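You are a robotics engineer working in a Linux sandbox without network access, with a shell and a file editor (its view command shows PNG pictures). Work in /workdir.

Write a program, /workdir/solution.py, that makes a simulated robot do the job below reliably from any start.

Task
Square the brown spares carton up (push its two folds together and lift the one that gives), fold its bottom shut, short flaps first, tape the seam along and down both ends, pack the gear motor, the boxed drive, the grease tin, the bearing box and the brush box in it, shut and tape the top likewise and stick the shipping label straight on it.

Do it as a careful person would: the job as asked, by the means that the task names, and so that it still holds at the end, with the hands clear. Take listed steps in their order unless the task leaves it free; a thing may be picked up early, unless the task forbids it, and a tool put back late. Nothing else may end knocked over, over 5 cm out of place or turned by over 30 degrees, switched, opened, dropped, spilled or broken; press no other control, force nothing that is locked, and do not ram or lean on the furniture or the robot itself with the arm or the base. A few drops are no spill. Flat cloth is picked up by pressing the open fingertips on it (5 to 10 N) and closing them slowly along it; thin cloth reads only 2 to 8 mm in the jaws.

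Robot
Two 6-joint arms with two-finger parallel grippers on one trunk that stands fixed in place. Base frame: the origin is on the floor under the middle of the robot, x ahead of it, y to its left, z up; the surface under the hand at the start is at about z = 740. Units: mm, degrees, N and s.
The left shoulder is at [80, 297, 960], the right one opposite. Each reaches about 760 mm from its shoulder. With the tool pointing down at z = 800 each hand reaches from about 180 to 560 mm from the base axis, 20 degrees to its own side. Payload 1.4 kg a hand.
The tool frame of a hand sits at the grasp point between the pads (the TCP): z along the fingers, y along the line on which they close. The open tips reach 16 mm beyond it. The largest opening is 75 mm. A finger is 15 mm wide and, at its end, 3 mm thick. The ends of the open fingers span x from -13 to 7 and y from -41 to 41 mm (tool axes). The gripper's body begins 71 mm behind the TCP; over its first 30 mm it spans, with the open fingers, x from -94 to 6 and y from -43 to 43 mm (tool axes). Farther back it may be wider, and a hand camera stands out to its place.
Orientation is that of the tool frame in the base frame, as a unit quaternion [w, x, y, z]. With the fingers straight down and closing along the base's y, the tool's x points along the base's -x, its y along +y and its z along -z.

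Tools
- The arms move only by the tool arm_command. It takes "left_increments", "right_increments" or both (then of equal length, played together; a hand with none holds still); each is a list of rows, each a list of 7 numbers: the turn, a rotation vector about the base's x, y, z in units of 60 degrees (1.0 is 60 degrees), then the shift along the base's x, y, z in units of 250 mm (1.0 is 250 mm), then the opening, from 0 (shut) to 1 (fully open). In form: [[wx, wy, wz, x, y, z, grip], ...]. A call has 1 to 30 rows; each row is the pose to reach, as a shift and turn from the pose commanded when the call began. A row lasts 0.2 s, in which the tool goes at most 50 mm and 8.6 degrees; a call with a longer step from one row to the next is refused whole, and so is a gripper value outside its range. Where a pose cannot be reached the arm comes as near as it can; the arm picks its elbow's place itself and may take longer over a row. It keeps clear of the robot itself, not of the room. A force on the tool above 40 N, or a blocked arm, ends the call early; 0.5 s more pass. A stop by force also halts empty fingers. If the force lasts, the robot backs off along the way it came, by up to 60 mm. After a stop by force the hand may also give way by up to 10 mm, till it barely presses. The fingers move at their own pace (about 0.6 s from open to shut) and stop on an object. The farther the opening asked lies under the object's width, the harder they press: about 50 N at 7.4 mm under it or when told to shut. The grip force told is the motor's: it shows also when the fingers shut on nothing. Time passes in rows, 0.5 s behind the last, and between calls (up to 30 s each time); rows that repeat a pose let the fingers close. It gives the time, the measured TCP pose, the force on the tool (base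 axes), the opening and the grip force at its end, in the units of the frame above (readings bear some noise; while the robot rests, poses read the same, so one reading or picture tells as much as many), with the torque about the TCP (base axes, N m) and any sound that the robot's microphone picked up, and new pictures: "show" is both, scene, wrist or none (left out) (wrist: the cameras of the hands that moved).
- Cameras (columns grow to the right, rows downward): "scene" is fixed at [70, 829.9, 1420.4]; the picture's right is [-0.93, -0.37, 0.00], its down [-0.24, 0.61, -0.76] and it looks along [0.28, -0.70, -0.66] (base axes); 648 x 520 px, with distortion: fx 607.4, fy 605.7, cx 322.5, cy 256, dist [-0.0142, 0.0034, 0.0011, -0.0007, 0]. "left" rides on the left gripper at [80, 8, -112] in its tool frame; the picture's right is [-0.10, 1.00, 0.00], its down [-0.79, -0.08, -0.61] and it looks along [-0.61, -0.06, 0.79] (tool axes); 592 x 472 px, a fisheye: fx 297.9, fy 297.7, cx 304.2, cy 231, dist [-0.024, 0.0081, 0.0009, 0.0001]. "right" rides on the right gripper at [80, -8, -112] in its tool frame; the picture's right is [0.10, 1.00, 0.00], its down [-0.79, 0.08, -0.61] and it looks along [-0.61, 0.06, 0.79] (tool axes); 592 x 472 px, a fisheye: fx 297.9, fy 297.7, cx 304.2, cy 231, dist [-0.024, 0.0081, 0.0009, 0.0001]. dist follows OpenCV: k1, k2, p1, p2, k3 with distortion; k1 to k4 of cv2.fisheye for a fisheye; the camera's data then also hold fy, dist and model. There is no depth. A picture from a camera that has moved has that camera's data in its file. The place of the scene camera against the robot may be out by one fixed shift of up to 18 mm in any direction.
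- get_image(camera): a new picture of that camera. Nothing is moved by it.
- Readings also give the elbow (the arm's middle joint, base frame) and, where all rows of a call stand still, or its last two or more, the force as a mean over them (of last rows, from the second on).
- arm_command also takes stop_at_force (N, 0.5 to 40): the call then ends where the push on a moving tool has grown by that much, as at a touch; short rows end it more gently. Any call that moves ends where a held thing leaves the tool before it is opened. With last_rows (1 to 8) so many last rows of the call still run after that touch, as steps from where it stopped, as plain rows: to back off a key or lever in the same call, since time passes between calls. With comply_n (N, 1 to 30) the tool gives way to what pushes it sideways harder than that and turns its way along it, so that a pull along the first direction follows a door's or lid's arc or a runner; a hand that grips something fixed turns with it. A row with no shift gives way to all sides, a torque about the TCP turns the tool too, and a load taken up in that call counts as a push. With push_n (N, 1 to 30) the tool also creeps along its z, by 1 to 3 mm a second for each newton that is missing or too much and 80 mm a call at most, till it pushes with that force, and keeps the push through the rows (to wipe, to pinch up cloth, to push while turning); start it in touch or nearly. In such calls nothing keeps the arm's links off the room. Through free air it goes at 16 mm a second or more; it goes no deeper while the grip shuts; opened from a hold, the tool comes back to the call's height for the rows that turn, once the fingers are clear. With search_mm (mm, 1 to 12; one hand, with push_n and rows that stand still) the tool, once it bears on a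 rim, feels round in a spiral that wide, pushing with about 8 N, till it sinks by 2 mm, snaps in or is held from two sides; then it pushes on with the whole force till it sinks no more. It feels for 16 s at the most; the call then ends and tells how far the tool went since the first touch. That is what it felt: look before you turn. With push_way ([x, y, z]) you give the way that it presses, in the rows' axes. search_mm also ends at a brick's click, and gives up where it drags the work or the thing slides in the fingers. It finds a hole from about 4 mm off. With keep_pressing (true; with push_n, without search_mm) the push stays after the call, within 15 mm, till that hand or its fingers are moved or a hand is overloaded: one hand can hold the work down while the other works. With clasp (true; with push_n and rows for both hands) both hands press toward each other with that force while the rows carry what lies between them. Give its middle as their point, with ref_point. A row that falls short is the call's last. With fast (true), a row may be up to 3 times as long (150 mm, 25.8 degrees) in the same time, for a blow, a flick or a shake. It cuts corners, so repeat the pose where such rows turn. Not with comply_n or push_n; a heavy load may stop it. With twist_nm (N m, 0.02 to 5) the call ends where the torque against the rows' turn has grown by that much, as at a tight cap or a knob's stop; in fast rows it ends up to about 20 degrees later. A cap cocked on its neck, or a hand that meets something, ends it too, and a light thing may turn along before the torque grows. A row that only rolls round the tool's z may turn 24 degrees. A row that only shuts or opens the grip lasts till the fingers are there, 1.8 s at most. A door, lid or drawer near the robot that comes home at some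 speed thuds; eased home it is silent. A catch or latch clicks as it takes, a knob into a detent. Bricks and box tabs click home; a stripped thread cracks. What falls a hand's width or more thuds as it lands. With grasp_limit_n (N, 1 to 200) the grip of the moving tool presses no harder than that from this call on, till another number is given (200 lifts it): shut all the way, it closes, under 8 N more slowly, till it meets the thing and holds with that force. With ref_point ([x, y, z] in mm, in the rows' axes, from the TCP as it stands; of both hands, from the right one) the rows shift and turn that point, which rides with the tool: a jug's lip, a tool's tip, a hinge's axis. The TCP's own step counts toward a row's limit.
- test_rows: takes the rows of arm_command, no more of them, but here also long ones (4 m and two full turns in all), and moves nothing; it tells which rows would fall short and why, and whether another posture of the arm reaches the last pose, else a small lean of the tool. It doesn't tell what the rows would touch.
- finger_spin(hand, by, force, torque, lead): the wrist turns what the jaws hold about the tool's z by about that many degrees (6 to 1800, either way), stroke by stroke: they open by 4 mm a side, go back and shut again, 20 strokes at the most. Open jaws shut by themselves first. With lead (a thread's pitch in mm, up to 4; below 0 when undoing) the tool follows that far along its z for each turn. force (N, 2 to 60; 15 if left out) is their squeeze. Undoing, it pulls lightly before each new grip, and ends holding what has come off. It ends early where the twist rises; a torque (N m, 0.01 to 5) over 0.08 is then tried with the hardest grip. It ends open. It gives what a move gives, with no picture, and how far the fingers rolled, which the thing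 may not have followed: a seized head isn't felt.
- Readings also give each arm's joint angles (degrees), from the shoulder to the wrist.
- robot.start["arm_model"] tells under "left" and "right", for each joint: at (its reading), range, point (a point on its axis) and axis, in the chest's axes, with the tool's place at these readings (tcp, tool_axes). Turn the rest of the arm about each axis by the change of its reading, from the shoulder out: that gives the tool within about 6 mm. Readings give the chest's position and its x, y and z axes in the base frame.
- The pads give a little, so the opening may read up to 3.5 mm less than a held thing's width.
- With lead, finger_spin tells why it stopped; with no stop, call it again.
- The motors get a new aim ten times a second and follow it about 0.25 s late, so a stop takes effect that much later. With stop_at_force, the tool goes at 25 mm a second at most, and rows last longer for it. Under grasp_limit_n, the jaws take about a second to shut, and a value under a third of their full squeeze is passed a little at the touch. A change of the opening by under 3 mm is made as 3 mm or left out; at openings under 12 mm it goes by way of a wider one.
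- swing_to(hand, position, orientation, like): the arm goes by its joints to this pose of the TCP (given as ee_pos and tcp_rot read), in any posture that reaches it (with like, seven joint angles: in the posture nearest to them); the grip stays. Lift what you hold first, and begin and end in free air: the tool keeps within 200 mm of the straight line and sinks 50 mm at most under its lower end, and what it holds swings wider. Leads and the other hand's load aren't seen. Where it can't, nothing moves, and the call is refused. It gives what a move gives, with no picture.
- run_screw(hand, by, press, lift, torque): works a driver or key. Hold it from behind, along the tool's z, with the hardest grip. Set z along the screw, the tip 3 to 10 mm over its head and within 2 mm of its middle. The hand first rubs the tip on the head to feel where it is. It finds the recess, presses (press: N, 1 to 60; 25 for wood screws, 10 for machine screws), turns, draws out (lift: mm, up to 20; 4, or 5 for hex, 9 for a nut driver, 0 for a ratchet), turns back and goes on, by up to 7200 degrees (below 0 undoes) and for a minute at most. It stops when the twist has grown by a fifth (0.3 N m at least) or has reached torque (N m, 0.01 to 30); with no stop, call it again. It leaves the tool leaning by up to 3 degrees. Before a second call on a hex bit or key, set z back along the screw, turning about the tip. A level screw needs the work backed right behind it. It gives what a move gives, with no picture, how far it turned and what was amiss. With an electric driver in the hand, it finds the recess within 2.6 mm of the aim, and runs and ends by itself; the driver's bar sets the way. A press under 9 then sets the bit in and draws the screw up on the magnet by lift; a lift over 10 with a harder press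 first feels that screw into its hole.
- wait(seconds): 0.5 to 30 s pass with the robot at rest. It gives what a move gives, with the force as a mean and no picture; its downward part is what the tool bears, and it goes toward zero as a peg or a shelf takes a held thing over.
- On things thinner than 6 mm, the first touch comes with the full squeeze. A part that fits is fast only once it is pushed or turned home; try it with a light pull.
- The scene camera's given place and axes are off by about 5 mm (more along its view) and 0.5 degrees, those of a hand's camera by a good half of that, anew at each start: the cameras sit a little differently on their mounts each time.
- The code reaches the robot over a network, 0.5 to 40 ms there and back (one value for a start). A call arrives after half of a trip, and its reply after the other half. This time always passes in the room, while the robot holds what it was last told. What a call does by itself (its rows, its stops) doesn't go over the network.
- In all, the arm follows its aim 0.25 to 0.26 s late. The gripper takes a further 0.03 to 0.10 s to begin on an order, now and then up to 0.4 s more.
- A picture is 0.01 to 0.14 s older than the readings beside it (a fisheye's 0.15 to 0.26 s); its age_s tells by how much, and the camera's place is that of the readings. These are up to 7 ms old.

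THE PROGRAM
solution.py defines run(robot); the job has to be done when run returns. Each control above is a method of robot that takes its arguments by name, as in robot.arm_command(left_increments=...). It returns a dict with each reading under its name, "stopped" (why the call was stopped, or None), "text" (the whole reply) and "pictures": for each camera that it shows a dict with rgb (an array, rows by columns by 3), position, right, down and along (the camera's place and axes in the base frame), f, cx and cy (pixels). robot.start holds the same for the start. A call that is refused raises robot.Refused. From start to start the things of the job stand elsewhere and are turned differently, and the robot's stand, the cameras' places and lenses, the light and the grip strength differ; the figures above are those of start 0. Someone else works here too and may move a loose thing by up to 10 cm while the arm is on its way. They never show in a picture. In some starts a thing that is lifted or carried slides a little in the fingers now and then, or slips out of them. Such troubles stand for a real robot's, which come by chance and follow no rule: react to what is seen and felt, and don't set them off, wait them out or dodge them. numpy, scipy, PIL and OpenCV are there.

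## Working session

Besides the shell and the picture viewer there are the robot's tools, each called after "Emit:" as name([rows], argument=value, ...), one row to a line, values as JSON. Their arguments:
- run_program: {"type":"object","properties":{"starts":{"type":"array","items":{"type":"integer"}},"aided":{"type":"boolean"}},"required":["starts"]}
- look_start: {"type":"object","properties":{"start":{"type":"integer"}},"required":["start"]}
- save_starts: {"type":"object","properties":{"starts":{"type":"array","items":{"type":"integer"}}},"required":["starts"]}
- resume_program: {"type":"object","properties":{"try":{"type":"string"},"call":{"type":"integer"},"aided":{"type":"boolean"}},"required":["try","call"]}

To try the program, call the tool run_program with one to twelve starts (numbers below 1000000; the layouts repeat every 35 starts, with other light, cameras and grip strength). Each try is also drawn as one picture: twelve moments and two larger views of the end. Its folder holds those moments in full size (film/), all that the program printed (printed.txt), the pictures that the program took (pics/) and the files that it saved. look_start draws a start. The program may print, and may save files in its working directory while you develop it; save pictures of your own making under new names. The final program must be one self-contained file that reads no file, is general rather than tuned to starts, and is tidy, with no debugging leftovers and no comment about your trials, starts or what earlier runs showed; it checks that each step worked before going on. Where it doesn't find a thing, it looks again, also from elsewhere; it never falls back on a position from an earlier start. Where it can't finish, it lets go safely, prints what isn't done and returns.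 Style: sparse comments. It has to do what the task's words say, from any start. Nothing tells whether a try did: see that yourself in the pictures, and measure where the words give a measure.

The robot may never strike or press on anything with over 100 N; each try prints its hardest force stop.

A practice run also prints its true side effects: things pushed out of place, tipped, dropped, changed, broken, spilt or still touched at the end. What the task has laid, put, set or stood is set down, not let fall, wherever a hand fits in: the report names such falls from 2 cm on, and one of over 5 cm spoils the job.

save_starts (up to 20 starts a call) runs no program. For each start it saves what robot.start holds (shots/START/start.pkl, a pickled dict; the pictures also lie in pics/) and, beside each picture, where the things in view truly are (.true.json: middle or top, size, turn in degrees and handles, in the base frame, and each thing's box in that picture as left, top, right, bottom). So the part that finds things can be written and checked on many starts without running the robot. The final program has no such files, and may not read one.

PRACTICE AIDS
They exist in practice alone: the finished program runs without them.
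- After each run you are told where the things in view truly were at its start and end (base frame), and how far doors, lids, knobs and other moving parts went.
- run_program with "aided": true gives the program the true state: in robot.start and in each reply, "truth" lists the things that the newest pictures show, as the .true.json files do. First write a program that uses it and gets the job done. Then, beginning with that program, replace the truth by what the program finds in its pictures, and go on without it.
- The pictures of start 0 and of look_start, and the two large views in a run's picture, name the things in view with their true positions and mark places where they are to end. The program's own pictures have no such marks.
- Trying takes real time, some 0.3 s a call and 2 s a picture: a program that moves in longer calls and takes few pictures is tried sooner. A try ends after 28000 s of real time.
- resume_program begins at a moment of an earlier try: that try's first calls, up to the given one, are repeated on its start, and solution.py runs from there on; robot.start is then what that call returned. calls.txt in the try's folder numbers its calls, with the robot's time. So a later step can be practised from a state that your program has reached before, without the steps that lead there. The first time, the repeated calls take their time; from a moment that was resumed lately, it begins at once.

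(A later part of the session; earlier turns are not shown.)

```bash
cd /workdir; sed -n 1,420p src/job.py
```

```text
class Job:
    def __init__(self, robot):
        self.arms = Arms(robot)
        self.things, self.corner, self.packed, self.gun_home = {}, None, [], None

    @property
    def carton(self):
        return self.things['carton']

    def boxes(self, *skip):
        rear = block(self.corner + vec(720, 700, 0), 0, (400, 2000, 240))
        return [rear] + [box for name, thing in self.things.items() if name not in skip for box in thing.boxes()]

    def travel(self, skip=(), loads=None, **goals):
        self.arms.travel(goals, self.boxes(*skip), loads)

    def best(self, hand, poses, lo, hi, opening=0, skip=(), cost=None, enough=15, extra=(), load=None):
        """The choice within bounds for which a run of poses is easiest to take."""
        boxes = TRUNK + self.boxes(*skip) + list(extra)
        balls = hand_balls(opening) if load is None else np.vstack([hand_balls(opening), load])

        def score(x):
            return np.minimum(ease(hand, *poses(x), balls, boxes).min(-1), enough) - (cost(x) if cost else 0)

        x = search(score, lo, hi, size=120)[0]
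        return x, ease(hand, *poses(x[None]), balls, boxes).min()

    # Looking

    def views(self, *hands):
        return [View(self.arms.picture(h)) for h in hands]

    def survey(self):
        views = []
        for az, r, z, tilt in ((0, 110, 1135, 10), (20, 170, 1150, 18), (-14, 200, 1155, 20), (5, 270, 1130, 28), (-30, 150, 1140, 15)):
            goals = {}
            for h in HANDS:
                R = aimed(az * SIDE[h], tilt)
                goals[h] = vec(60, 300 * SIDE[h], z) + r * heading(az * SIDE[h]) - R @ CAMERA[h], R, 0
            self.arms.travel(goals, [])
            views += self.views(*HANDS)
            if len(views) > 4:
                self.corner, self.things = find_all(views)
                if len(self.things) == len(LOOKS):
                    return
        raise Failed('not found: ' + ', '.join(name for name in ('carton', *LOOKS)[:1] + tuple(LOOKS)[1:] if name not in self.things))

    def look(self, target, far=340, tilt=38, swing=0):
        """Views of a point from both sides."""
        goals = {}
        for h in HANDS:
            az = azimuth(target - vec(100, 400 * SIDE[h], 0)) + swing * SIDE[h]
            goals[h] = self.arms.viewpoint(h, target, self.boxes(), az, tilt, far, goals.get(OTHER[h]))
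        self.travel(**goals)
        return self.views(*HANDS)

    def others(self, name):
        return [box for other, thing in self.things.items() if other != name for box in thing.boxes()]

    def update_carton(self, views):
        fit = fit_carton(views, self.carton, self.others('carton'))
        if fit:
            self.things['carton'] = fit.as_read()
        return fit

    def see_carton(self):
        c = self.carton
        target = c.at(0, 0, c.hinge - TABLE) if c.name == 'carton' else c.at(-35, 0, .7 * SIZES[c.name][2])
        for far, tilt, swing in ((400 if c.name == 'lying carton' else 340, 38, 0), (430, 28, 25), (400, 45, -20)):
            fit = self.update_carton(self.look(target, far, tilt, swing))
            if fit:
                return fit
        raise Failed('the carton is not as it should be')

    def spot(self, name, views, within=130):
        """Brings the place of a loose thing up to date. Tells whether it was seen."""
        old = self.things[name]
        fit = find(views, name, self.others(name), norm(GRID - old.centre) < within, old)
        if fit:
            new = self.things[name] = fit.as_read()
            new.az = old.az + wrap(new.az - old.az, LOOKS[name][2])
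        return bool(fit)

    def find_again(self, name):
        for k, (far, tilt, swing) in enumerate(((300, 20, 0), (380, 30, 35), (380, 25, -35))):
            if self.spot(name, self.look(self.things[name].centre, far, tilt, swing), 150 + 200 * k):
                return
        raise Failed('the %s is not to be found' % name)

    def work_place(self):
        """The spot nearest the middle of both arms' reach where the carton can be turned."""
        boxes = self.boxes('carton') + (self.gun_home.boxes() if self.gun_home else [])

        def score(x):
            p = vec(x[:, 0], x[:, 1], TABLE + 10)
            return np.minimum(gaps(p, 165, boxes), 0) + 3 * np.minimum(on_table(p, self.corner) - 105, 0) - .3 * norm(x - (385, 0))

        return vec(*search(score, (300, -150), (600, 200))[0], TABLE)

    # Squaring

    def slide_flat(self):
        """Drags the flat carton under two fingertips to where both hands have room at its folds."""
        arms, boxes = self.arms, TRUNK + self.boxes('carton')
        rim, share = marked(self.carton.boxes(), edge_marks(self.carton.boxes(), 25)) - self.carton.centre, np.linspace(0, 1, 5)[:, None]
        rim = rim[rim[:, 2] > 5]

        def score(x):
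            flat = self.carton
            centre, A = vec(x[:, :1], x[:, 1:2], TABLE), rot(Z, x[:, 2:3])
            rooms = [ease(h, centre + apply(A, p), A @ R, hand_balls(70 * k), boxes).min(-1)
                     for k, h in enumerate(HANDS) for p, R in [fold_poses(h, x[:, 3 + 2 * k:5 + 2 * k])]]
            swept = (flat.centre + share * (centre - flat.centre))[:, :, None] + rim @ np.swapaxes(rot(Z, share.T * (x[:, 2:3] - flat.az)), -1, -2)
            clear = gaps(swept, 0, boxes[len(TRUNK):]).min(-1)
            rooms += [clear[:, -1], clear.min(1) - clear[:, 0] + 25, on_table(centre[:, 0], self.corner) - 85]
            return -np.maximum(20 - np.array(rooms), 0).sum(0) - np.abs(x - (385, 0, 0, *FOLD_CHOICE[2] * 2)) @ (.05, .02, .15, .2, .1, .2, .1)

        x, room = search(score, (300, -200, -30, *FOLD_CHOICE[0] * 2), (600, 200, 30, *FOLD_CHOICE[1] * 2), size=180, rounds=12)
        goal = Thing('flat carton', x, x[2])
        along = np.clip(400 - (x[0] + self.carton.centre[0]) / 2, -40, 45)
        self.note('slide', x, room, 'from', self.carton.centre[:2], self.carton.az)

        def at(place, up=0, press=0, drag=0):
            points = [[flat.at(along, 135 * SIDE[h], 10 + up) for flat in (place, self.carton, goal)] for h in HANDS]
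            return [pushing(h, p, aimed(place.az - 15 * SIDE[h], 6), drag * unit(end - start) * ramp(norm(end - start), 0, 30) - press * Z) for h, (p, start, end) in zip(HANDS, points)]

        for _ in range(3):
            flat = self.carton
            if norm(flat.centre - goal.centre) < 16 and abs(flat.az - goal.az) < 5:
                return
            self.travel(**dict(zip(HANDS, at(flat, 45))))
            arms.both([at(flat, 10), at(flat, 0, 8)], speed=50)
            arms.both([at(flat, 0, 8, 3), at(goal, 0, 8, 3)], speed=50)
            self.note('dragged', [(arms.tip(h) - goal.centre) @ rot(Z, goal.az) for h in HANDS])
            arms.both([at(goal), at(goal, 45)], speed=60)
            self.things['carton'] = goal
            self.see_carton()

    def square(self):
        """The left fingertips stop one fold. A right pad pushes and lifts the other, and bends the tube well past square."""
        arms, flat = self.arms, self.carton

        def choose(hand, opening):
            def poses(x):
                p, R = fold_poses(hand, x)
                return flat.centre + p @ rot(Z, flat.az).T, rot(Z, flat.az) @ R

            return self.best(hand, poses, *FOLD_CHOICE[:2], opening, ['carton'], lambda x: np.abs(x - FOLD_CHOICE[2]) @ (.2, .15))

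        (x, room), (y, more) = choose('left', 0), choose('right', 70)
        self.note('square', x, room, y, more)
        A, C = vec(x[1], 206, 0), vec(y[1], -208, 0)

        def waypoint(hand, point, R, force):
            turn = rot(Z, flat.az)
            return pushing(hand, flat.at(*point), turn @ R, turn @ force, 70 / 75 * (hand == 'right'))

        def at(angle, push, press=0, stand=10, by=0 * Z):
            way = vec(0, cos(.41 * angle), -sin(.41 * angle))
            return (waypoint('left', *stopping(angle, x[0], A + by), -push * way * Y - stand * Z),
                    waypoint('right', *lifting(angle, y[0], C + by), push * way - press * Z))

        def tips():
            return (np.stack([arms.tip('left'), arms.tip('right') - 35 * arms.pose('right')[1][:, 1]]) - flat.centre) @ rot(Z, flat.az)

        self.travel(**dict(zip(HANDS, at(2, 0, 0, 0, 70 * Z))))
        self.update_carton(self.views(*HANDS))
        flat = self.carton
        arms.both([at(2, 0, 0, 0, 20 * Z)], speed=80)
        arms.both([at(2, 0, 4, 8)], speed=30)
        A, floor = tips()
        for height in (8, 6, 10, 4):  # the pad's edge has to meet the fold between its two layers, or the carton stays flat
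            C = floor + height * Z
            arms.track({'right': at(2, 0)[1]}, within=1, tries=2, most=3)
            arms.shift('right', 42 * heading(flat.az + 90), speed=35)
            A, C = tips()
            arms.both([at(2, 7)], speed=50)
            span = norm(np.subtract(*tips()))
            arms.both([at(*stage) for stage in ((3, 12), (4.5, 17), (4.5, 22), (7, 22), (11, 22), (18, 17), (30, 10), (45, 7))], speed=40)
            self.note('opened', height, span, span - norm(np.subtract(*tips())))
            if span - norm(np.subtract(*tips())) > 14:
                break
            arms.both([at(14, 7), at(2, 4), at(2, 0)], speed=60)
        else:
            raise Failed('the carton does not open')
        arms.both([at(65, 5), at(88, 3.5)], speed=60)
        shift = float(np.clip((self.work_place() - flat.at(0, 77)) @ heading(flat.az + 90), -170, -50)) * Y
        arms.both([at(88, 3.5, 0, 0, 10 * Z), at(88, 3.5, 0, 0, 10 * Z + shift), at(90, 3, 9, 0, shift)], speed=70)
        self.things['carton'] = Lying('tube', flat.at(*(77 * Y + shift)), flat.az)
        self.watch('shifted')
        arms.move({'left': [at(90, 0, 0, 0, shift + by)[0] for by in ((0, 30, 25), (-40, 60, 200), (-60, 150, 220))]}, speed=180)
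        arms.move({'right': [at(*stage, by=shift)[1] for stage in ((100, 2.5, 8), (112, 1.5, 7), (124, 1, 7), (136, 1, 8))]}, speed=60)
        self.watch('over')
        arms.ask('wait', seconds=8)
        arms.move({'right': [at(angle, 0, press, by=shift)[1] for angle, press in ((124, 3), (112, 2), (100, 1), (88, 0))]
                   + [at(88, 0, by=shift + vec(0, -25, 60))[1]]}, speed=80)
        self.see_carton()

    def stand_up(self):
        """Tips the lying tube over its far end by its upper long flap, so that its bottom comes up."""
        arms, tube, place = self.arms, self.carton, self.work_place()
        pivots = tube.at(131), place - HALF[1] * X
        stages = np.array([(0, 0, 0, 32), (15, 0, 0, 17), (31, 0, 0, 0), (31, 0, 25, 0), (50, .5, 25, 0), (70, 1, 25, 0),
                           (70, 1, 0, 0), (80, 1, 0, 0), (90, 1, 0, 0), (0, 0, 0, 32)], float)
        depth = vec(*[18] * 9, -32)[:, None]

        def poses(x, s):
            tilt, share, lift, bend = stages.T
            A = rot(Z, tube.az * (1 - share)) @ rot(Y, tilt)
            F = A @ rot(Y, bend)
            p = pivots[0] + share[:, None] * (pivots[1] - pivots[0]) + lift[:, None] * Z + apply(A, vec(-262, x[:, 1:], 165))
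            return p + depth * F[..., 0], F @ rot(Z, -s * x[:, :1]) @ frame(X, s * Y)

        options = {h: self.best(h, lambda x: poses(x, SIDE[h]), (0, -25), (55, 25), 60, ['carton'],
                                lambda x: np.abs(x - (30, 0)) @ (.1, .2)) for h in HANDS}
        hand = max(HANDS, key=lambda h: options[h][1])
        self.note('stand', options)
        p, R = (a[0] for a in poses(options[hand][0][None], SIDE[hand]))
        self.rest(OTHER[hand])
        self.travel(**{hand: (p[9], R[9], .8)})
        arms.move({hand: [(p[0], R[0], .8), (p[0], R[0], .5), (p[1], R[1], .35), (p[2], R[2], .2)]}, speed=70)
        self.pinch(hand)
        arms.move({hand: [(p[k], R[k], 0) for k in (3, 4, 5)]}, speed=80)
        arms.move({hand: [(p[k], R[k], 0) for k in (6, 7, 8)]}, speed=50)
        self.things['carton'] = Carton(place, 90, STANDING)
        arms.grip(hand, .5)
        arms.shift(hand, 35 * Z - 30 * R[8][:, 2])
        self.see_carton()

    def rest(self, *hands):
        goals = {}
        for h in hands:
            goals[h] = vec(290, 290 * SIDE[h], 1040), aimed(-15 * SIDE[h], 25), 0
        self.travel(**goals)

    def turn_carton(self, az):
        """Carries the carton by an upright long flap to the work place, with its seam toward az."""
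        arms, c, place = self.arms, self.carton, self.work_place()
        share = np.linspace(0, 1, 7)
        skew, along = (g.reshape(-1, 1) for g in np.meshgrid(np.arange(-10, 56, 5.0), np.arange(-45, 46, 15.0)))
        boxes, options = TRUNK + self.boxes('carton'), []
        for hand, k, back, by in product(HANDS, (1, 3), (0, 180), wrap(az - c.az, 180) + vec(-180, 0, 180)):
            if abs(by) < 125:
                p = c.centre + share[:, None] * (place - c.centre) + apply(rot(Z, by * share), c.crease(k) - c.centre + 60 * Z + along[..., None] * c.out(0))
                R = aimed(c.az + back + by * share, skew)
                room = np.minimum(ease(hand, p + 12 * Z, R, hand_balls(50), boxes).min(-1), ease(hand, p[:, 0], R[:, 0], PALM, c.boxes()))
                room = np.minimum(room, joints_for(hand, p[:, ::6] + 50 * Z, R[:, ::6])[1].min(-1) + 5)
                score = np.minimum(room, 15) - .08 * np.abs(along[:, 0]) - .02 * abs(by) - .03 * np.abs(skew[:, 0])
                i = score.argmax()
                options.append((score[i], hand, p[i], R[i], c.az + by))
        score, hand, p, R, az = max(options, key=lambda option: option[0])
        self.note('turn', score, hand, az)
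        self.rest(OTHER[hand])
        self.travel(**{hand: (p[0] + 50 * Z, R[0], .65)})
        arms.move({hand: [(p[0], R[0], .65)]}, speed=70)
        self.pinch(hand)
        arms.move({hand: [(a + 14 * Z, b, 0) for a, b in zip(p, R)]}, speed=80, turn=30)
        arms.move({hand: [(p[-1], R[-1], 0)]}, speed=30)
        self.things['carton'] = Carton(place, wrap(az - 45, 180) + 45, c.hinge, c.flaps)
        arms.grip(hand, .5)
        arms.shift(hand, 50 * Z)
        self.see_carton()

    # Folding

    def fork(self, hand, x, inward, up, lean):
        """Open jaws at a hand's flap: the upper fingertip folds it, the lower one centres the carton from outside the wall."""
        c, s = self.carton, SIDE[hand]
        k = c.facing(s * Y)
        S = aimed(azimuth(-c.out(k)), lean, -90 * s)
        R = S @ rot(-Y, x[:, 1:])
        upper = c.crease(k) - inward[:, None] * c.out(k) + up[:, None] * Z + x[:, :1, None] * S[..., 0]
        return upper - TIP * R[..., 2] - 38 * R[..., 1] * np.sign(R[..., 2:, 1]), R

    def fold_pair(self, deep, dwell=.5):
        """Folds the flaps to the left and right together, as far as the last of the given stages, and lets go."""
        arms, c = self.arms, self.carton
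        splayed = bool(c.flaps[[c.facing(Y), c.facing(-Y)]].min() < -12)
        there = [(-72, 50, 45)] * splayed + [(-30, 50, 45), (0, 48, 45), (28, 47, 45), (48, 42, 45), (54, 20, 42)] + deep
        stages = np.array(there + deep[-2::-1] + [(52, 15, 38), (40, 50, 42), (5, 80, 42), (-35, 85, 45)], float)
        boxes = TRUNK + self.boxes('carton') + [box for k in range(4) if k % 2 != c.facing(Y) % 2 for box in c.boxes()[2 * k:2 * k + 2]]

        def score(x):
            room = [ease(h, *self.fork(h, x[:, (0, 1 + i)], *stages.T), hand_balls(75), boxes).min(-1) for i, h in enumerate(HANDS)]
            return np.minimum(np.minimum(*room), 14) - np.abs(x - (15, 0, 0)) @ (.08, .08, .08)

        x, room = search(score, (0, -10, -10), (50, 30, 30), size=60, rounds=5)
        self.note('fork', x, room)
        ways = {h: [(p, R, 1) for p, R in zip(*(a[0] for a in self.fork(h, x[None, (0, 1 + i)], *stages.T)))] for i, h in enumerate(HANDS)}
        last = len(there) - 1
        self.travel(**{h: way[0] for h, way in ways.items()})
        arms.move({h: way[1:2] for h, way in ways.items()}, speed=70)
        for k in range(2, last):
            arms.track({h: way[k] for h, way in ways.items()}, tries=1)
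        self.note('folded', arms.track({h: way[last] for h, way in ways.items()}, within=2.5, tries=4))
        arms.ask('wait', seconds=dwell)
        self.watch('over')
        arms.move({h: way[last + 1:] for h, way in ways.items()}, speed=90)

    def fold_short(self):
        self.fold_pair([(54, 0, 35), (48, -24, 27), (44, -33, 23) if self.packed else (34, -44, 19)], 5)
        self.carton.flaps[::2] = 88
        self.see_carton()

    def bending(self, hand, stages, lo, hi, best):
        """Poses for pinching the flap on a hand's side, at stages (the flap's angle, the distance from its crease)."""
        c, s = self.carton, SIDE[hand]
        k = c.facing(s * Y)
        angle, up = np.array(stages, float).T
        F = rot(Z, c.az + 90 * k) @ rot(-Y, angle)

        def poses(x):
            return c.crease(k) + apply(F, vec(0, s * x[:, 1:], up)), F @ aimed(-90 * s, x[:, :1])

        x, room = self.best(hand, poses, lo, hi, 30, ['carton'], lambda x: np.abs(x - best) @ (.1, .1))
        self.note('bend', x, room)
        return list(zip(*(a[0] for a in poses(x[None]))))

    def start_long_flap(self):
        """Bends the left long flap over the short ones, while the right hand's open fingers between them hold both down."""
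        arms, c = self.arms, self.carton
        k = c.facing(Y)
        bent = Carton(c.centre, c.az, c.hinge, 30 * (np.arange(4) == k)).boxes()

        def poses(x):
            return tipped(c.at(0, 0, c.hinge - TABLE + vec(105, 25, -17)) - x[:, 1:, None] * c.out(k), aimed(azimuth(c.out(k)), x[:, :1]).repeat(3, 1))[:2]

        x, room = self.best('right', poses, (15, 0), (35, 30), 75, ['carton'], extra=bent[2:4] + bent[6:], enough=30)
        self.note('start', x, room)
        hold = [(p, R, 1) for p, R in zip(*(a[0] for a in poses(x[None])))]
        way = self.bending('left', [(0, 120), (0, 62), (28, 62), (42, 62), (57, 62), (28, 62), (28, 125)], (45, 75), (60, 95), (52, 90))

        def go(stages, grip):
            arms.move({'left': [(*way[k], grip) for k in stages]}, speed=70, turn=25)

        self.travel(right=hold[0], left=(*way[0], .6))
        go([1], .6)
        self.pinch('left')
        arms.move({'right': hold[1:]}, speed=50)
        self.watch('wedged')
        go([2], 0)
        self.watch('started')
        arms.move({'right': [hold[1], hold[0], (hold[0][0] - 110 * c.out(k) + 20 * Z, *hold[0][1:])]}, speed=100)
        go([3, 4], 0)
        self.watch('bent')
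        go([5], 0)
        go([5, 6], .4)
        c.flaps[k] = 30
        self.see_carton()

    def fold_long(self):
        self.fold_pair([(55, 10, 38), (55, 2, 35)])
        self.carton.flaps[1::2] = 50
        self.see_carton()

    def pinning(self, along, force=0, up=0):
        """The left hand's open fingers on both long flaps."""
        c = self.carton
        return pushing('left', c.at(along, 0, c.hinge - TABLE + 3.5 + up), aimed(c.az, 29), -force * Z, 1)

    def hold_shut(self):
        arms = self.arms
        self.travel(left=self.pinning(-50, up=75))
        for height in (45, 22, 5, 2):
            arms.track({'left': self.pinning(-50, up=height)}, tries=1)
        self.note('held', arms.read['left_contact_force'])
        arms.move({'left': [self.pinning(-50, 20)]}, speed=40)
        self.carton.flaps[:] = 90
        self.watch('held')

    # Taping

    def holding(self, roller, G, force=0 * Z, weight=GUN_WEIGHT, grip=0):
        """The right hand's waypoint for a place of the gun's roller and a direction of its axes."""
        loads = (force, roller), (weight * Z, roller + G @ (GUN_MASS - ROLLER))
        return (*pressing('right', roller + G @ (HANDLE - ROLLER), G @ self.gun_grip, *loads), grip)

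    def roller(self):
        p, R = self.arms.pose('right')
        return p + R @ self.gun_grip.T @ (ROLLER - HANDLE)

    def gun_load(self):
        return {'right': np.column_stack([(GUN_BALLS[:, :3] - HANDLE) @ self.gun_grip, GUN_BALLS[:, 3]])}

    def carrying_grip(self):
        gun = self.things['tape gun']
        lean = self.best('right', lambda x: (gun.at(*HANDLE) + vec(0, 90)[:, None] * Z + 0 * x[..., None], aimed(gun.az + vec(0, 0), x)),
                         [20], [45], 52, ['tape gun'], lambda x: .1 * x[:, 0], 12)[0][0]
        return aimed(0, lean)

    def take_gun(self, grip):
        arms, self.gun_grip = self.arms, grip

        def at(lift, weight, opening):
            gun = self.things['tape gun']
            return self.holding(gun.at(*ROLLER) + lift * Z, rot(Z, gun.az), weight=weight, grip=opening)

        for _ in range(4):
            self.travel(right=at(90, 0, .7))
            try:
                if not self.spot('tape gun', self.views('right'), 30):
                    raise Failed('the gun has moved')
                arms.move({'right': [at(60, 0, .7), at(0, 0, .7)]}, speed=70)
                arms.track({'right': at(0, 0, .7)}, within=2, tries=1, most=3)
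                if not 17 < arms.grip('right', 0, hold=3, grasp_limit_n=200) < 27:
                    raise Failed('the gun is not between the fingers')
                self.watch('gripped', 'right')
                arms.move({'right': [at(5, GUN_WEIGHT, 0), at(80, GUN_WEIGHT, 0)]}, speed=80)
                self.watch('lifted', 'right')
                return self.things.pop('tape gun')
            except Failed as e:
                self.note('AGAIN', e)
                arms.grip('right', .7)
                arms.move({'right': [at(90, 0, .7)]})
                self.find_again('tape gun')
        raise Failed('the gun cannot be picked up')

    def put_gun(self, place):
```

```bash
cd /workdir; sed -n 420,839p src/job.py
```

```text
    def put_gun(self, place):
        def at(lift, weight=GUN_WEIGHT, opening=0):
            return self.holding(place.at(*ROLLER) + lift * Z, rot(Z, place.az), weight=weight, grip=opening)

        self.travel(right=at(80), loads=self.gun_load())
        self.arms.move({'right': [at(12)]}, speed=90)
        self.arms.move({'right': [at(0), at(0, 0)]}, speed=35)
        self.arms.grip('right', .7)
        self.arms.move({'right': [at(90, 0, .7)]})
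        self.things['tape gun'] = place

    def parking_place(self, grip):
        """Where the gun can be laid down with the given grip and taken again with the working one."""
        work, boxes = self.work_place(), self.boxes('tape gun', 'carton')

        def score(x):
            G = rot(Z, x[:, 2:])
            centre = vec(x[:, :1], x[:, 1:2], TABLE)
            balls = centre + apply(G, GUN_BALLS[:, :3])
            handle = centre + apply(G, HANDLE) + vec(0, 90)[:, None] * Z
            reach = [ease('right', handle, (G @ g).repeat(2, 1), hand_balls(52), TRUNK + boxes).min(-1) for g in (grip, WORKING_GRIP)]
            clear = gaps(balls, GUN_BALLS[:, 3], boxes).min(-1)
            apart = (norm((balls - work)[..., :2]) - GUN_BALLS[:, 3]).min(-1) - 165
            inside = on_table(balls[:, 5:], self.corner).min(-1) - 20
            rooms = np.stack([2.5 * reach[0], 2.5 * reach[1], clear, apart, inside])
            return np.minimum(rooms.min(0), 30) + .1 * np.minimum(rooms, 70).sum(0)

        x, room = search(score, (200, -750, -150), (700, -100, 130), size=480)
        self.note('park', x, room)
        return Thing('tape gun', x, x[2])

    def turn_gun(self):
        """Lays the gun down turned, because the hand can take the working grip only from there."""
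        self.first_grip = self.carrying_grip()
        place = self.parking_place(self.first_grip)
        self.gun_home = self.take_gun(self.first_grip)
        self.put_gun(place)

    def aim_gun(self):
        """Where the left camera sees the roller against the carton, less where it is read; in the carton's axes."""
        c, (view,) = self.carton, self.views('left')
        fit = Fit([view], c, (4, 4, 1.5, .5, .5, .5, .5, .5), others=self.others('carton')).refine((22, 15, 10, 7) + FINE)
        view.error, seen = fit.errors[0], fit.thing
        miss = tape_end(view, seen.at(*(self.roller() - c.centre) @ rot(Z, c.az)), rot(Z, seen.az))
        if miss is None:
            raise Failed('the roller is not to be seen')
        return miss

    def tape(self):
        """Tapes up the far end, along the seam and down the near end, where tipping the gun cuts the tape."""
        arms, c = self.arms, self.carton
        A, top, wall = rot(Z, c.az), c.at(0, 0, c.hinge + 3.5 - TABLE), HALF[0] + ROLLER_RADIUS
        miss = np.zeros(3)  # where the roller is, less where it is read

        def at(along, up, tilt, push=0, press=0):
            G = A @ rot(-Y, np.float64(tilt)) @ np.column_stack([-Z, X, -Y])
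            return self.holding(top + A @ (vec(along, 0, up) - miss), G, A @ vec(push, 0, -press))

        def go(*stages, speed=35, **how):
            arms.move({'right': [at(*stage) for stage in stages]}, speed=speed, **how)
            self.note(stages[-1], (self.roller() - top) @ A + miss)

        def feel(axis, place):
            miss[axis] = place - (self.roller() - top) @ A[:, axis]

        place = self.take_gun(WORKING_GRIP)
        self.travel(right=at(140, 40, 0), loads=self.gun_load())
        miss[1:] = self.aim_gun()[1:]
        go((160, 10, 0), (160, -40, 0), speed=80)
        go((wall, -40, 0, -6))
        feel(0, wall)
        go((wall, -40, 0, -8), hold=2)
        self.watch('wall')
        go((wall, 0, 0, -6), (wall + 2, 32, 0), (104, 30, 5), (102, 13, 8, 0, 7))
        feel(2, 13)
        self.watch('top')
        arms.move({'left': [self.pinning(-85, 14)], 'right': [at(60, 13, 10, 0, 7)]}, speed=35)
        miss[1] = self.aim_gun()[1]
        go((20, 13, 12, 0, 7))
        (held, R), lean, pin = arms.pose('left'), aimed(c.az - 45, 45), top + A @ vec(25, 35, 0)
        arms.move({'left': [(held + 25 * Z, R, 1)]}, speed=60)
        arms.move({'left': [(held + 35 * Z + 150 * A[:, 1], R, 0), tipped(top + A @ vec(40, 150, 40), lean)]})
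        miss[0] = 0
        go((-40, 13, 35, 0, 7), (-85, 13, 48, 0, 7))
        feel(2, 13)
        arms.move({'left': [tipped(pin + 20 * Z, lean), tipped(pin, lean), pushing('left', pin, lean, -20 * Z)]}, speed=70)
        self.watch('pinned')
        go((-120, 13, 48, 0, 6), (-158, 13, 48), (-158, -13, 48), (-wall, -13, 48, 5))
        feel(0, -wall)
        go((-wall, -47, 48, 6))
        go((-wall, -43, 26, 6), turn=15, hold=1)
        self.watch('cut')
        go((-165, -40, 30), (-175, 0, 40), (-160, 45, 40), speed=60)
        arms.move({'left': [tipped(pin + 20 * Z, lean), tipped(pin + 80 * Z + 100 * A[:, 1], lean)]})
        self.put_gun(place)
        self.see_carton()

    def return_gun(self):
        self.rest('left')
        self.take_gun(self.first_grip)
        self.put_gun(self.gun_home)
        self.gun_home = None

    # Labelling

    def take_label(self):
        """Pinches the end that sticks out of the feeder, with one finger above and one below, and draws the label off."""
        arms, c, feeder = self.arms, self.carton, self.things['label feeder']

        def poses(x):
            points = np.stack([feeder.at(-69, 0, 75), feeder.at(-190, 0, 125), c.at(-37, LABEL_ASIDE, 120), c.at(-90, LABEL_ASIDE, 190)])
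            return tipped(points, aimed(vec(feeder.az, feeder.az, c.az, c.az), x[:, :1], 90 * np.sign(x[:, 1:])))[:2]

        x, room = self.best('left', poses, (42, -1), (52, 1), 45, ['label feeder', 'carton'], lambda x: .2 * np.abs(x[:, 0] - 48) - x[:, 1])
        self.note('label', x, room)
        self.label_grip = aimed(0, x[0], 90 * np.sign(x[1]))

        def at(along, up, grip):
            feeder = self.things['label feeder']
            return tipped(feeder.at(along, 0, 75 + up), rot(Z, feeder.az) @ self.label_grip, grip)

        self.rest('right')
        self.travel(left=at(-135, 10, .6))
        for along in (-98, -69):
            self.spot('label feeder', self.views('left'))
            arms.move({'left': [at(along, 2, .6)]}, speed=40)
        arms.track({'left': at(-69, 2, .6)}, within=2, tries=1, most=3)
        arms.move({'left': [at(-67, 10, 0)]}, hold=3, grasp_limit_n=200)
        arms.move({'left': [at(-90, 16, 0), at(-130, 22, 0), at(-190, 50, 0), at(-190, 130, 0)]}, speed=60)

    def stick_label(self):
        """Sets the hanging label's far end on the carton, lowers the rest about that end, and rubs it down."""
        arms = self.arms

        def at(slope, grip=0, back=0, up=0):
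            c = self.carton
            point = c.at(36 - 76 * cos(slope) - back, LABEL_ASIDE, c.hinge - TABLE + 19.5 + 76 * sin(slope) + up)
            return tipped(point, rot(Z, c.az) @ self.label_grip, grip)

        self.travel(left=at(56, up=45), loads={'left': np.array([(x, 0, z, 22) for x in (-20, 20) for z in (40, 90)])})
        self.update_carton(self.views('left'))
        arms.move({'left': [at(56, up=15)]}, speed=50)
        arms.track({'left': at(56, up=12)}, within=1.5, tries=2, most=3)
        arms.move({'left': [at(slope) for slope in (56, 45, 30, 15, 0)]}, speed=30)
        arms.grip('left', .2)
        arms.move({'left': [at(0, .2, 15, 4), at(0, .2, 45, 20), at(0, .2, 55, 70)]}, speed=35)

    def rub_label(self):
        arms, c = self.arms, self.carton

        def at(along, grip, force=0, up=0):
            return pushing('left', c.at(along, LABEL_ASIDE, c.hinge - TABLE + 3.5 + up), aimed(c.az - 10, 24), -force * Z, grip)

        self.travel(left=at(0, 0, up=40))
        for grip, stops in ((0, (0, 42)), (0, (0, -42)), (.65, (0, 42)), (.65, (0, -42))):
            arms.move({'left': [at(0, grip, up=15), at(0, grip), at(0, grip, 9)]}, speed=50, hold=2)
            arms.move({'left': [at(stops[1], grip, 9)]}, speed=25, hold=3)
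            self.note('rub', arms.read['left_contact_force'], (arms.tip('left') - c.at(0, 0, c.hinge - TABLE + 3.5)) @ rot(Z, c.az))
            arms.move({'left': [at(stops[1], grip), at(stops[1], grip, up=20)]}, speed=60)
        arms.shift('left', 50 * Z)
        self.see_carton()

    # Turning over

    def lay_down(self):
        """Clasps the carton by a top corner and rolls it over its far edge, so that its open end faces the robot."""
        arms, c, place = self.arms, self.carton, self.work_place()
        u, v = c.out(0), c.out(1)
        start, end = c.at(-96), place + 100 * u + max(0, 140 - on_table(place, self.corner)) * X
        # Each stage: the share of the way, the distance short of the end, the height, and the hands' roll.
        share, back, height, roll = np.array([(0, 0, 162, 0), (.3, 160, 215, 8), (.7, 170, 255, 16), (1, 180, 280, 22), (1, 150, 266, 22),
                                              (1, 100, 258, 22), (1, 50, 241, 22), (1, 0, 216, 22)], float).T
        pivots = start + share[:, None] * (end - back[:, None] * u - start) + height[:, None] * Z

        def poses(x, s):
            """The pad of the lower finger meets the wall with its edge, which holds and yet lets the carton swing."""
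            R = rot(v, x[:, :1] + roll) @ aimed(c.az - 90 * s, x[:, 1:2], -90 * s) @ rot(-Y, x[:, 2:])
            return pivots + s * HALF[1] * v - TIP * R[..., 2] + 37.5 * R[..., 1] * np.sign(R[..., 2:, 1]), R

        ways = {}
        for h in HANDS:
            x, room = self.best(h, lambda x: poses(x, SIDE[h]), (-60, 30, -10), (10, 34, 15), 75, ['carton'],
                                lambda x: np.abs(x - (-30, 32, 4)) @ (.1, .2, .2))
            self.note('clasp', h, x, room)
            ways[SIDE[h]] = h, *(a[0] for a in poses(x[None], SIDE[h]))

        def at(k, gap=0, force=0, up=0):
            return [(*pressing(h, p[k] + gap * s * v + up * Z, R[k], (-force * s * v, pivots[k] + HALF[1] * s * v)), 1) for s, (h, p, R) in ways.items()]

        self.travel(**dict(zip(HANDS, at(0, 40, up=30))))
        arms.both([at(0, 15), at(0), at(0, 0, 8)], speed=50)
        arms.both([at(k, 0, 8) for k in range(1, len(pivots))], speed=65)
        self.watch('laid')
        arms.both([at(-1), at(-1, 30, up=5)], speed=60)
        self.things['carton'] = Lying('lying carton', end - 74 * u, c.az)
        self.see_carton()

    def set_upright(self):
        """Takes the lying carton by a long flap and stands it on its bottom."""
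        arms, c, place = self.arms, self.carton, self.work_place()
        tip, share = vec(0, 0, 10, 27, 45, 63, 80, 90, 90), vec(0, 0, .2, .45, .7, .9, 1, 1, 1)
        height = 118.5 * cos(tip) + 92.5 * sin(tip) + vec(0, *[16] * 7, 0)
        centres = c.centre + share[:, None] * (place - c.centre) + height[:, None] * Z
        roof = [(c.at(0, 0, 235), rot(Z, c.az), vec(92.5, 83.5, 2))]
        boxes, options = TRUNK + self.boxes('carton'), []
        for hand in HANDS:
            def poses(x):
                A = rot(Z, c.az + share * (SIDE[hand] * x[:, 2:] - c.az)) @ rot(Y, tip)
                p, R = centres + apply(A, vec(-76, 81.7 * SIDE[hand], x[:, 1:2])), A @ aimed(0, x[:, :1])
                return np.hstack([p, p[:, (0, -1)] - 50 * R[..., 2][:, (0, -1)]]), np.hstack([R, R[:, (0, -1)]])

            def score(x):
                p, R = poses(x)
                rooms = [ease(hand, p, R, hand_balls(45), boxes).min(-1), ease(hand, p[:, 0], R[:, 0], hand_balls(45), roof),
                         ease(hand, p[:, 0], R[:, 0], PALM, c.boxes())]
                return np.minimum(np.min(rooms, 0), 15) - np.abs(x - (75, 20, 50)) @ (.05, .02, .02)

            x, room = search(score, (60, -40, 0), (95, 70, 90), size=120)
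            options.append((room, hand, *(a[0] for a in poses(x[None])), SIDE[hand] * x[2], x))
        self.note('upright', [(round(o[0]), o[1][0], o[5]) for o in options])
        _, hand, p, R, az = max(options, key=lambda option: option[0])[:5]
        self.rest(OTHER[hand])
        self.travel(**{hand: (p[-2], R[-2], .6)})
        arms.move({hand: [(p[0], R[0], .6)]}, speed=70)
        self.pinch(hand)
        arms.move({hand: [(a, b, 0) for a, b in zip(p[1:-3], R[1:-3])]}, speed=80, turn=28)
        self.watch('hanging')
        arms.move({hand: [(p[-3], R[-3], 0)]}, speed=30)
        self.things['carton'] = Carton(place, az, UPRIGHT)
        arms.grip(hand, .5)
        arms.move({hand: [(p[-1], R[-1], .5)]})
        self.see_carton()

    def pinch(self, hand):
        if not 1.2 < self.arms.grip(hand, 0, hold=3, grasp_limit_n=200) < 6:
            raise Failed('the flap is not between the fingers')

    # Packing

    def splay(self):
        """Bends the short flaps outward, both at once, to let a hand and its camera into the carton."""
        arms, c = self.arms, self.carton
        stages = [(0, 115), (0, 66), (-25, 66), (-50, 66), (-74, 66), (-55, 66), (-40, 66), (-40, 120)]
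        ways = {h: self.bending(h, stages, (10, -10), (50, 40), (25, 0)) for h in HANDS}

        def go(stages, grip, **how):
            arms.move({h: [(*way[k], grip) for k in stages] for h, way in ways.items()}, **how)

        self.travel(**{h: (*way[0], .6) for h, way in ways.items()})
        go([1], .6, speed=70)
        go([1], 0, hold=3, grasp_limit_n=200)
        if not all(1.2 < arms.opening(h) < 6 for h in HANDS):
            raise Failed('the flaps are not between the fingers')
        go([2, 3, 4], 0, turn=30)
        self.watch('splayed')
        go([5, 6], 0, turn=30)
        go([6, 7], .4, speed=70)
        c.flaps[::2] = -40
        self.see_carton()

    def grasp(self, thing, turn, lean, offset=0):
        """The tool's pose on one of the goods, in the thing's own axes."""
        R = aimed(turn, lean)
        return heading(turn) * np.asarray(offset)[..., None] + max(8, SIZES[thing.name][2] - 18) * Z - TIP * R[..., 2], R

    def grasp_options(self, thing):
        """For each hand and width to be spanned: the best turn of the tool at each of the LEANS, and the room that it leaves."""
        length, width, _ = SIZES[thing.name]
        A, boxes = rot(Z, thing.az), TRUNK + self.boxes(thing.name)
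        for hand, span in product(HANDS, {width, length}):
            if SIDE[hand] * thing.centre[1] > -60 and span < 60:
                turns = np.arange(0, 360, 15 if thing.name == 'grease tin' else 90 if length == width else 180) + 90.0 * (span != width)
                p, R = self.grasp(thing, turns[:, None], LEANS)
                p, R = thing.centre + apply(A, p), A @ R
                room = np.minimum(*(ease(hand, p - back * R[..., 2], R, hand_balls(span + 20), boxes) for back in (0, 70)))
                sight = p[..., None, :] + np.linspace(.1, .7, 7)[:, None] * apply(R, CAMERA[hand])[..., None, :]
                room = np.minimum(room, gaps(sight, 0, boxes).min(-1) - 8)
                yield hand, span, turns[room.argmax(0)], room.max(0)

    def plan_packing(self, thing):
        """The best grasp and way into the carton."""
        c, (length, width, tall) = self.carton, SIZES[thing.name]
        far = c.out(c.facing(X))
        left = np.cross(Z, far)
        slot = c.centre + SLOTS[thing.name][0] * far + SLOTS[thing.name][1] * left
        packed = [box for other in self.packed for box in other.boxes()]
        height = vec(0, 30, 70, 110, 150, 195)[:, None]
        plans = []
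        for hand, span, turns, outside in self.grasp_options(thing):
            along = length + width - span
            corners = np.array(list(product((-.5, 0, .5), (-.5, .5), (0, 1)))) * (along, span, tall)
            play = max(0, along - 50) / 2

            def poses(x):
                lean, offset, ahead, aside, yaw, pitch, roll = x[:, :7].T
                p, R = self.grasp(thing, 0.0, lean, offset * play)
                A = rot(Z, azimuth(-SIDE[hand] * left) + yaw) @ rot(X, roll) @ rot(-Y, pitch)
                low = apply(A[:, None], corners)[..., 2].min(1, keepdims=True)
                foot = slot + ahead[:, None] * far + aside[:, None] * left + (FLOOR - TABLE - low + x[:, 11:]) * Z
                way = (foot + apply(A, p))[:, None] + height * (Z + x[:, None, 7:8] * far + x[:, None, 8:9] * left)
                share = (height[:, 0] / 195) ** 1.5
                B = rot(-left, x[:, 9:10] * share) @ rot(far, x[:, 10:11] * share) @ A[:, None]
                return way, B @ R[:, None], way[:, :, None] + apply(B[:, :, None], (corners - p[:, None])[:, None]), foot, A

            def rooms(x):
                p, R, load, foot, _ = poses(x)
                walls = (HALF[:2] - 3.6 - np.abs((load[:, :-1] - c.centre) @ rot(Z, c.az))[..., :2]).min((1, 2, 3))
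                reach, clear = joints_for(hand, p, R)[1].min(-1), ease(hand, p, R, hand_balls(span + 12), c.boxes(20), False).min(-1)
                others = np.minimum(gaps(load[:, :2], 0, packed).min((1, 2)), 3 + ease(hand, p[:, 0], R[:, 0], hand_balls(span + 12), packed, False))
                return np.stack([np.interp(x[:, 0], LEANS, outside), reach, clear, walls, others]), norm(foot - slot)

            def score(x):
                room, off = rooms(x)
                tilt = np.hypot(x[:, 5], x[:, 6])
                lack = np.maximum(vec(6, 5, 11, 6, 5)[:, None] - room, 0)
                return -lack.sum(0) - .15 * off - .1 * tilt - np.maximum(tilt - 16, 0) - .05 * np.abs(x[:, 4]) - np.abs(x[:, 1]) - .2 * x[:, 11]

            x, value = search(score, (-25, -1, -8, -8, -10, -16, -16, -.3, -.4, -5, -25, 0), (20, 1, 8, 8, 10, 16, 16, .3, .4, 35, 25, 8), rounds=12)
            p, R, _, foot, A = (a[0] for a in poses(x[None]))
            turn = turns[np.abs(LEANS - x[0]).argmin()]
            plans.append(dict(value=value, hand=hand, span=span, grasp=self.grasp(thing, turn, x[0], x[1] * play), way=list(zip(p, R)), x=x,
                              rooms=rooms(x[None])[0][:, 0], place=Thing(thing.name, foot, azimuth(A[:, 0]) + 90 * (span != width), FLOOR)))
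        return max(plans, key=lambda plan: plan['value'])

    def plan_relay(self, thing):
        """A grasp, and a free spot near the arm from which the thing can be taken with upright fingers."""
        plans = []
        for hand, span, turns, room in self.grasp_options(thing):
            value = np.minimum(room, 10) - .05 * np.abs(LEANS)
            k = value.argmax()
            plans.append(dict(value=value[k], hand=hand, span=span, grasp=self.grasp(thing, turns[k], LEANS[k])))
        plan = max(plans, key=lambda plan: plan['value'])
        hand, (p, R), boxes = plan['hand'], plan['grasp'], self.boxes(thing.name)
        base = vec(60, 300 * SIDE[hand], TABLE)

        def poses(x):
            spot, A = base + x[:, :1] * heading(x[:, 1]), rot(Z, x[:, 1] + x[:, 2] - azimuth(-R[:, 0]))
            return spot, spot + apply(A, p), A @ R

        def score(x):
            spot, p, R = poses(x)
            free = gaps(spot + 20 * Z, SIZES[thing.name][0] / 2, boxes)
            room = np.minimum(np.minimum(ease(hand, p, R, hand_balls(75), TRUNK + boxes), free - 15), on_table(spot, self.corner) - 50)
            return np.minimum(room, 15) + .1 * np.minimum(gaps(spot + 90 * Z, 0, boxes), 120) - .1 * np.abs(x[:, 0] - 330) - .02 * np.abs(x[:, 2])

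        x = search(score, (250, -70, -70), (520, 70, 70), size=120)[0]
        spot, p, Q = (a[0] for a in poses(x[None]))
        self.note('relay', plan['value'], x)
        return dict(plan, way=[(p, Q), (p + 30 * Z, Q), (p + 95 * Z, Q)], place=Thing(thing.name, spot, azimuth((Q @ R.T)[:, 0])))

    def carry(self, name, plan):
        """Takes one of the goods and sets it down as planned. Tells whether it was still where the plan expects it."""
        arms, hand, span, planned = self.arms, plan['hand'], plan['span'], self.things[name]
        wide = min(1, (span + 22) / 75)

        def at(back, opening):
            thing, (p, R) = self.things[name], plan['grasp']
            A = rot(Z, planned.az + wrap(thing.az - planned.az, 90) * (name != 'grease tin'))
            return thing.centre + A @ (p - back * R[:, 2]), A @ R, opening

        def take():
            for back in (32, 0):
                if not self.spot(name, self.views(hand)) or norm(self.things[name].centre - planned.centre) > 20:
                    return False
                arms.move({hand: [at(back, wide)]}, speed=45)
                if arms.off(hand) > 13:
                    return False
            arms.track({hand: at(0, wide)}, within=2, tries=1, most=3)
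            return abs(arms.grip(hand, 0, hold=2, grasp_limit_n=SQUEEZE[name]) - span + 1.5) < 6

        above = at(75, wide)
        self.travel(**{hand: above})
        if not take():
            arms.grip(hand, wide)
            arms.move({hand: [above]})
            self.find_again(name)
            return False
        arms.shift(hand, 95 * Z, speed=90)
        self.note('lifted', arms.opening(hand), arms.pose(hand)[0] - arms.aim[hand][0])
        del self.things[name]
        size, (p, R) = vec(*SIZES[name]), plan['grasp']
        load = np.column_stack([(np.array(list(product((-.3, .3), [0], [.5]))) * size - p) @ R, [size[1] * .6] * 2])
        self.travel(loads={hand: load}, **{hand: (*plan['way'][-1], 0)})
        arms.move({hand: [(p, R, 0) for p, R in plan['way'][-2:0:-1]]}, speed=80)
        arms.move({hand: [(*plan['way'][0], 0)]}, speed=35)
        self.note('down', arms.pose(hand)[0] - arms.aim[hand][0])
        free = (span + 12) / 75
        arms.grip(hand, free)
        arms.move({hand: [(p, R, free) for p, R in plan['way'][1:]]}, speed=90)
        self.things[name] = plan['place']
        return True

    def pack(self, name):
        relayed = False
        for _ in range(5):
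            plan = self.plan_packing(self.things[name])
            self.note('plan', plan['hand'], plan['value'], plan['rooms'], plan['x'])
            relay = not relayed and plan['rooms'][0] < 8 and plan['rooms'].min() < 3
            if relay:
                plan = self.plan_relay(self.things[name])
            self.rest(OTHER[plan['hand']])
            if self.carry(name, plan):
                if not relay:
                    self.packed.append(self.things.pop(name))
                    return self.see_carton()
                relayed = True
        raise Failed('the %s keeps moving' % name)

    def steps(self):
        return [('look round', self.survey), ('slide the flat carton', self.slide_flat), ('square the carton', self.square), ('stand the carton up', self.stand_up),
                ('fold the short bottom flaps', self.fold_short), ('turn the carton', lambda: self.turn_carton(-20)),
                ('turn the gun', self.turn_gun), ('start a long bottom flap', self.start_long_flap),
                ('fold the long bottom flaps', self.fold_long), ('hold the bottom shut', self.hold_shut), ('tape the bottom', self.tape),
                ('lay the carton down', self.lay_down), ('set the carton upright', self.set_upright),
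                ('turn the carton', lambda: self.turn_carton(90)),
                ('spread the short flaps', self.splay), *[('pack the ' + name, lambda name=name: self.pack(name)) for name in GOODS],
                ('fold the short top flaps', self.fold_short), ('turn the carton', lambda: self.turn_carton(-25)),
                ('start a long top flap', self.start_long_flap), ('fold the long top flaps', self.fold_long), ('hold the top shut', self.hold_shut), ('tape the top', self.tape),
                ('take the label', self.take_label), ('stick the label on', self.stick_label), ('rub the label down', self.rub_label),
                ('put the gun back', self.return_gun), ('clear the hands', lambda: self.rest(*HANDS))]
```

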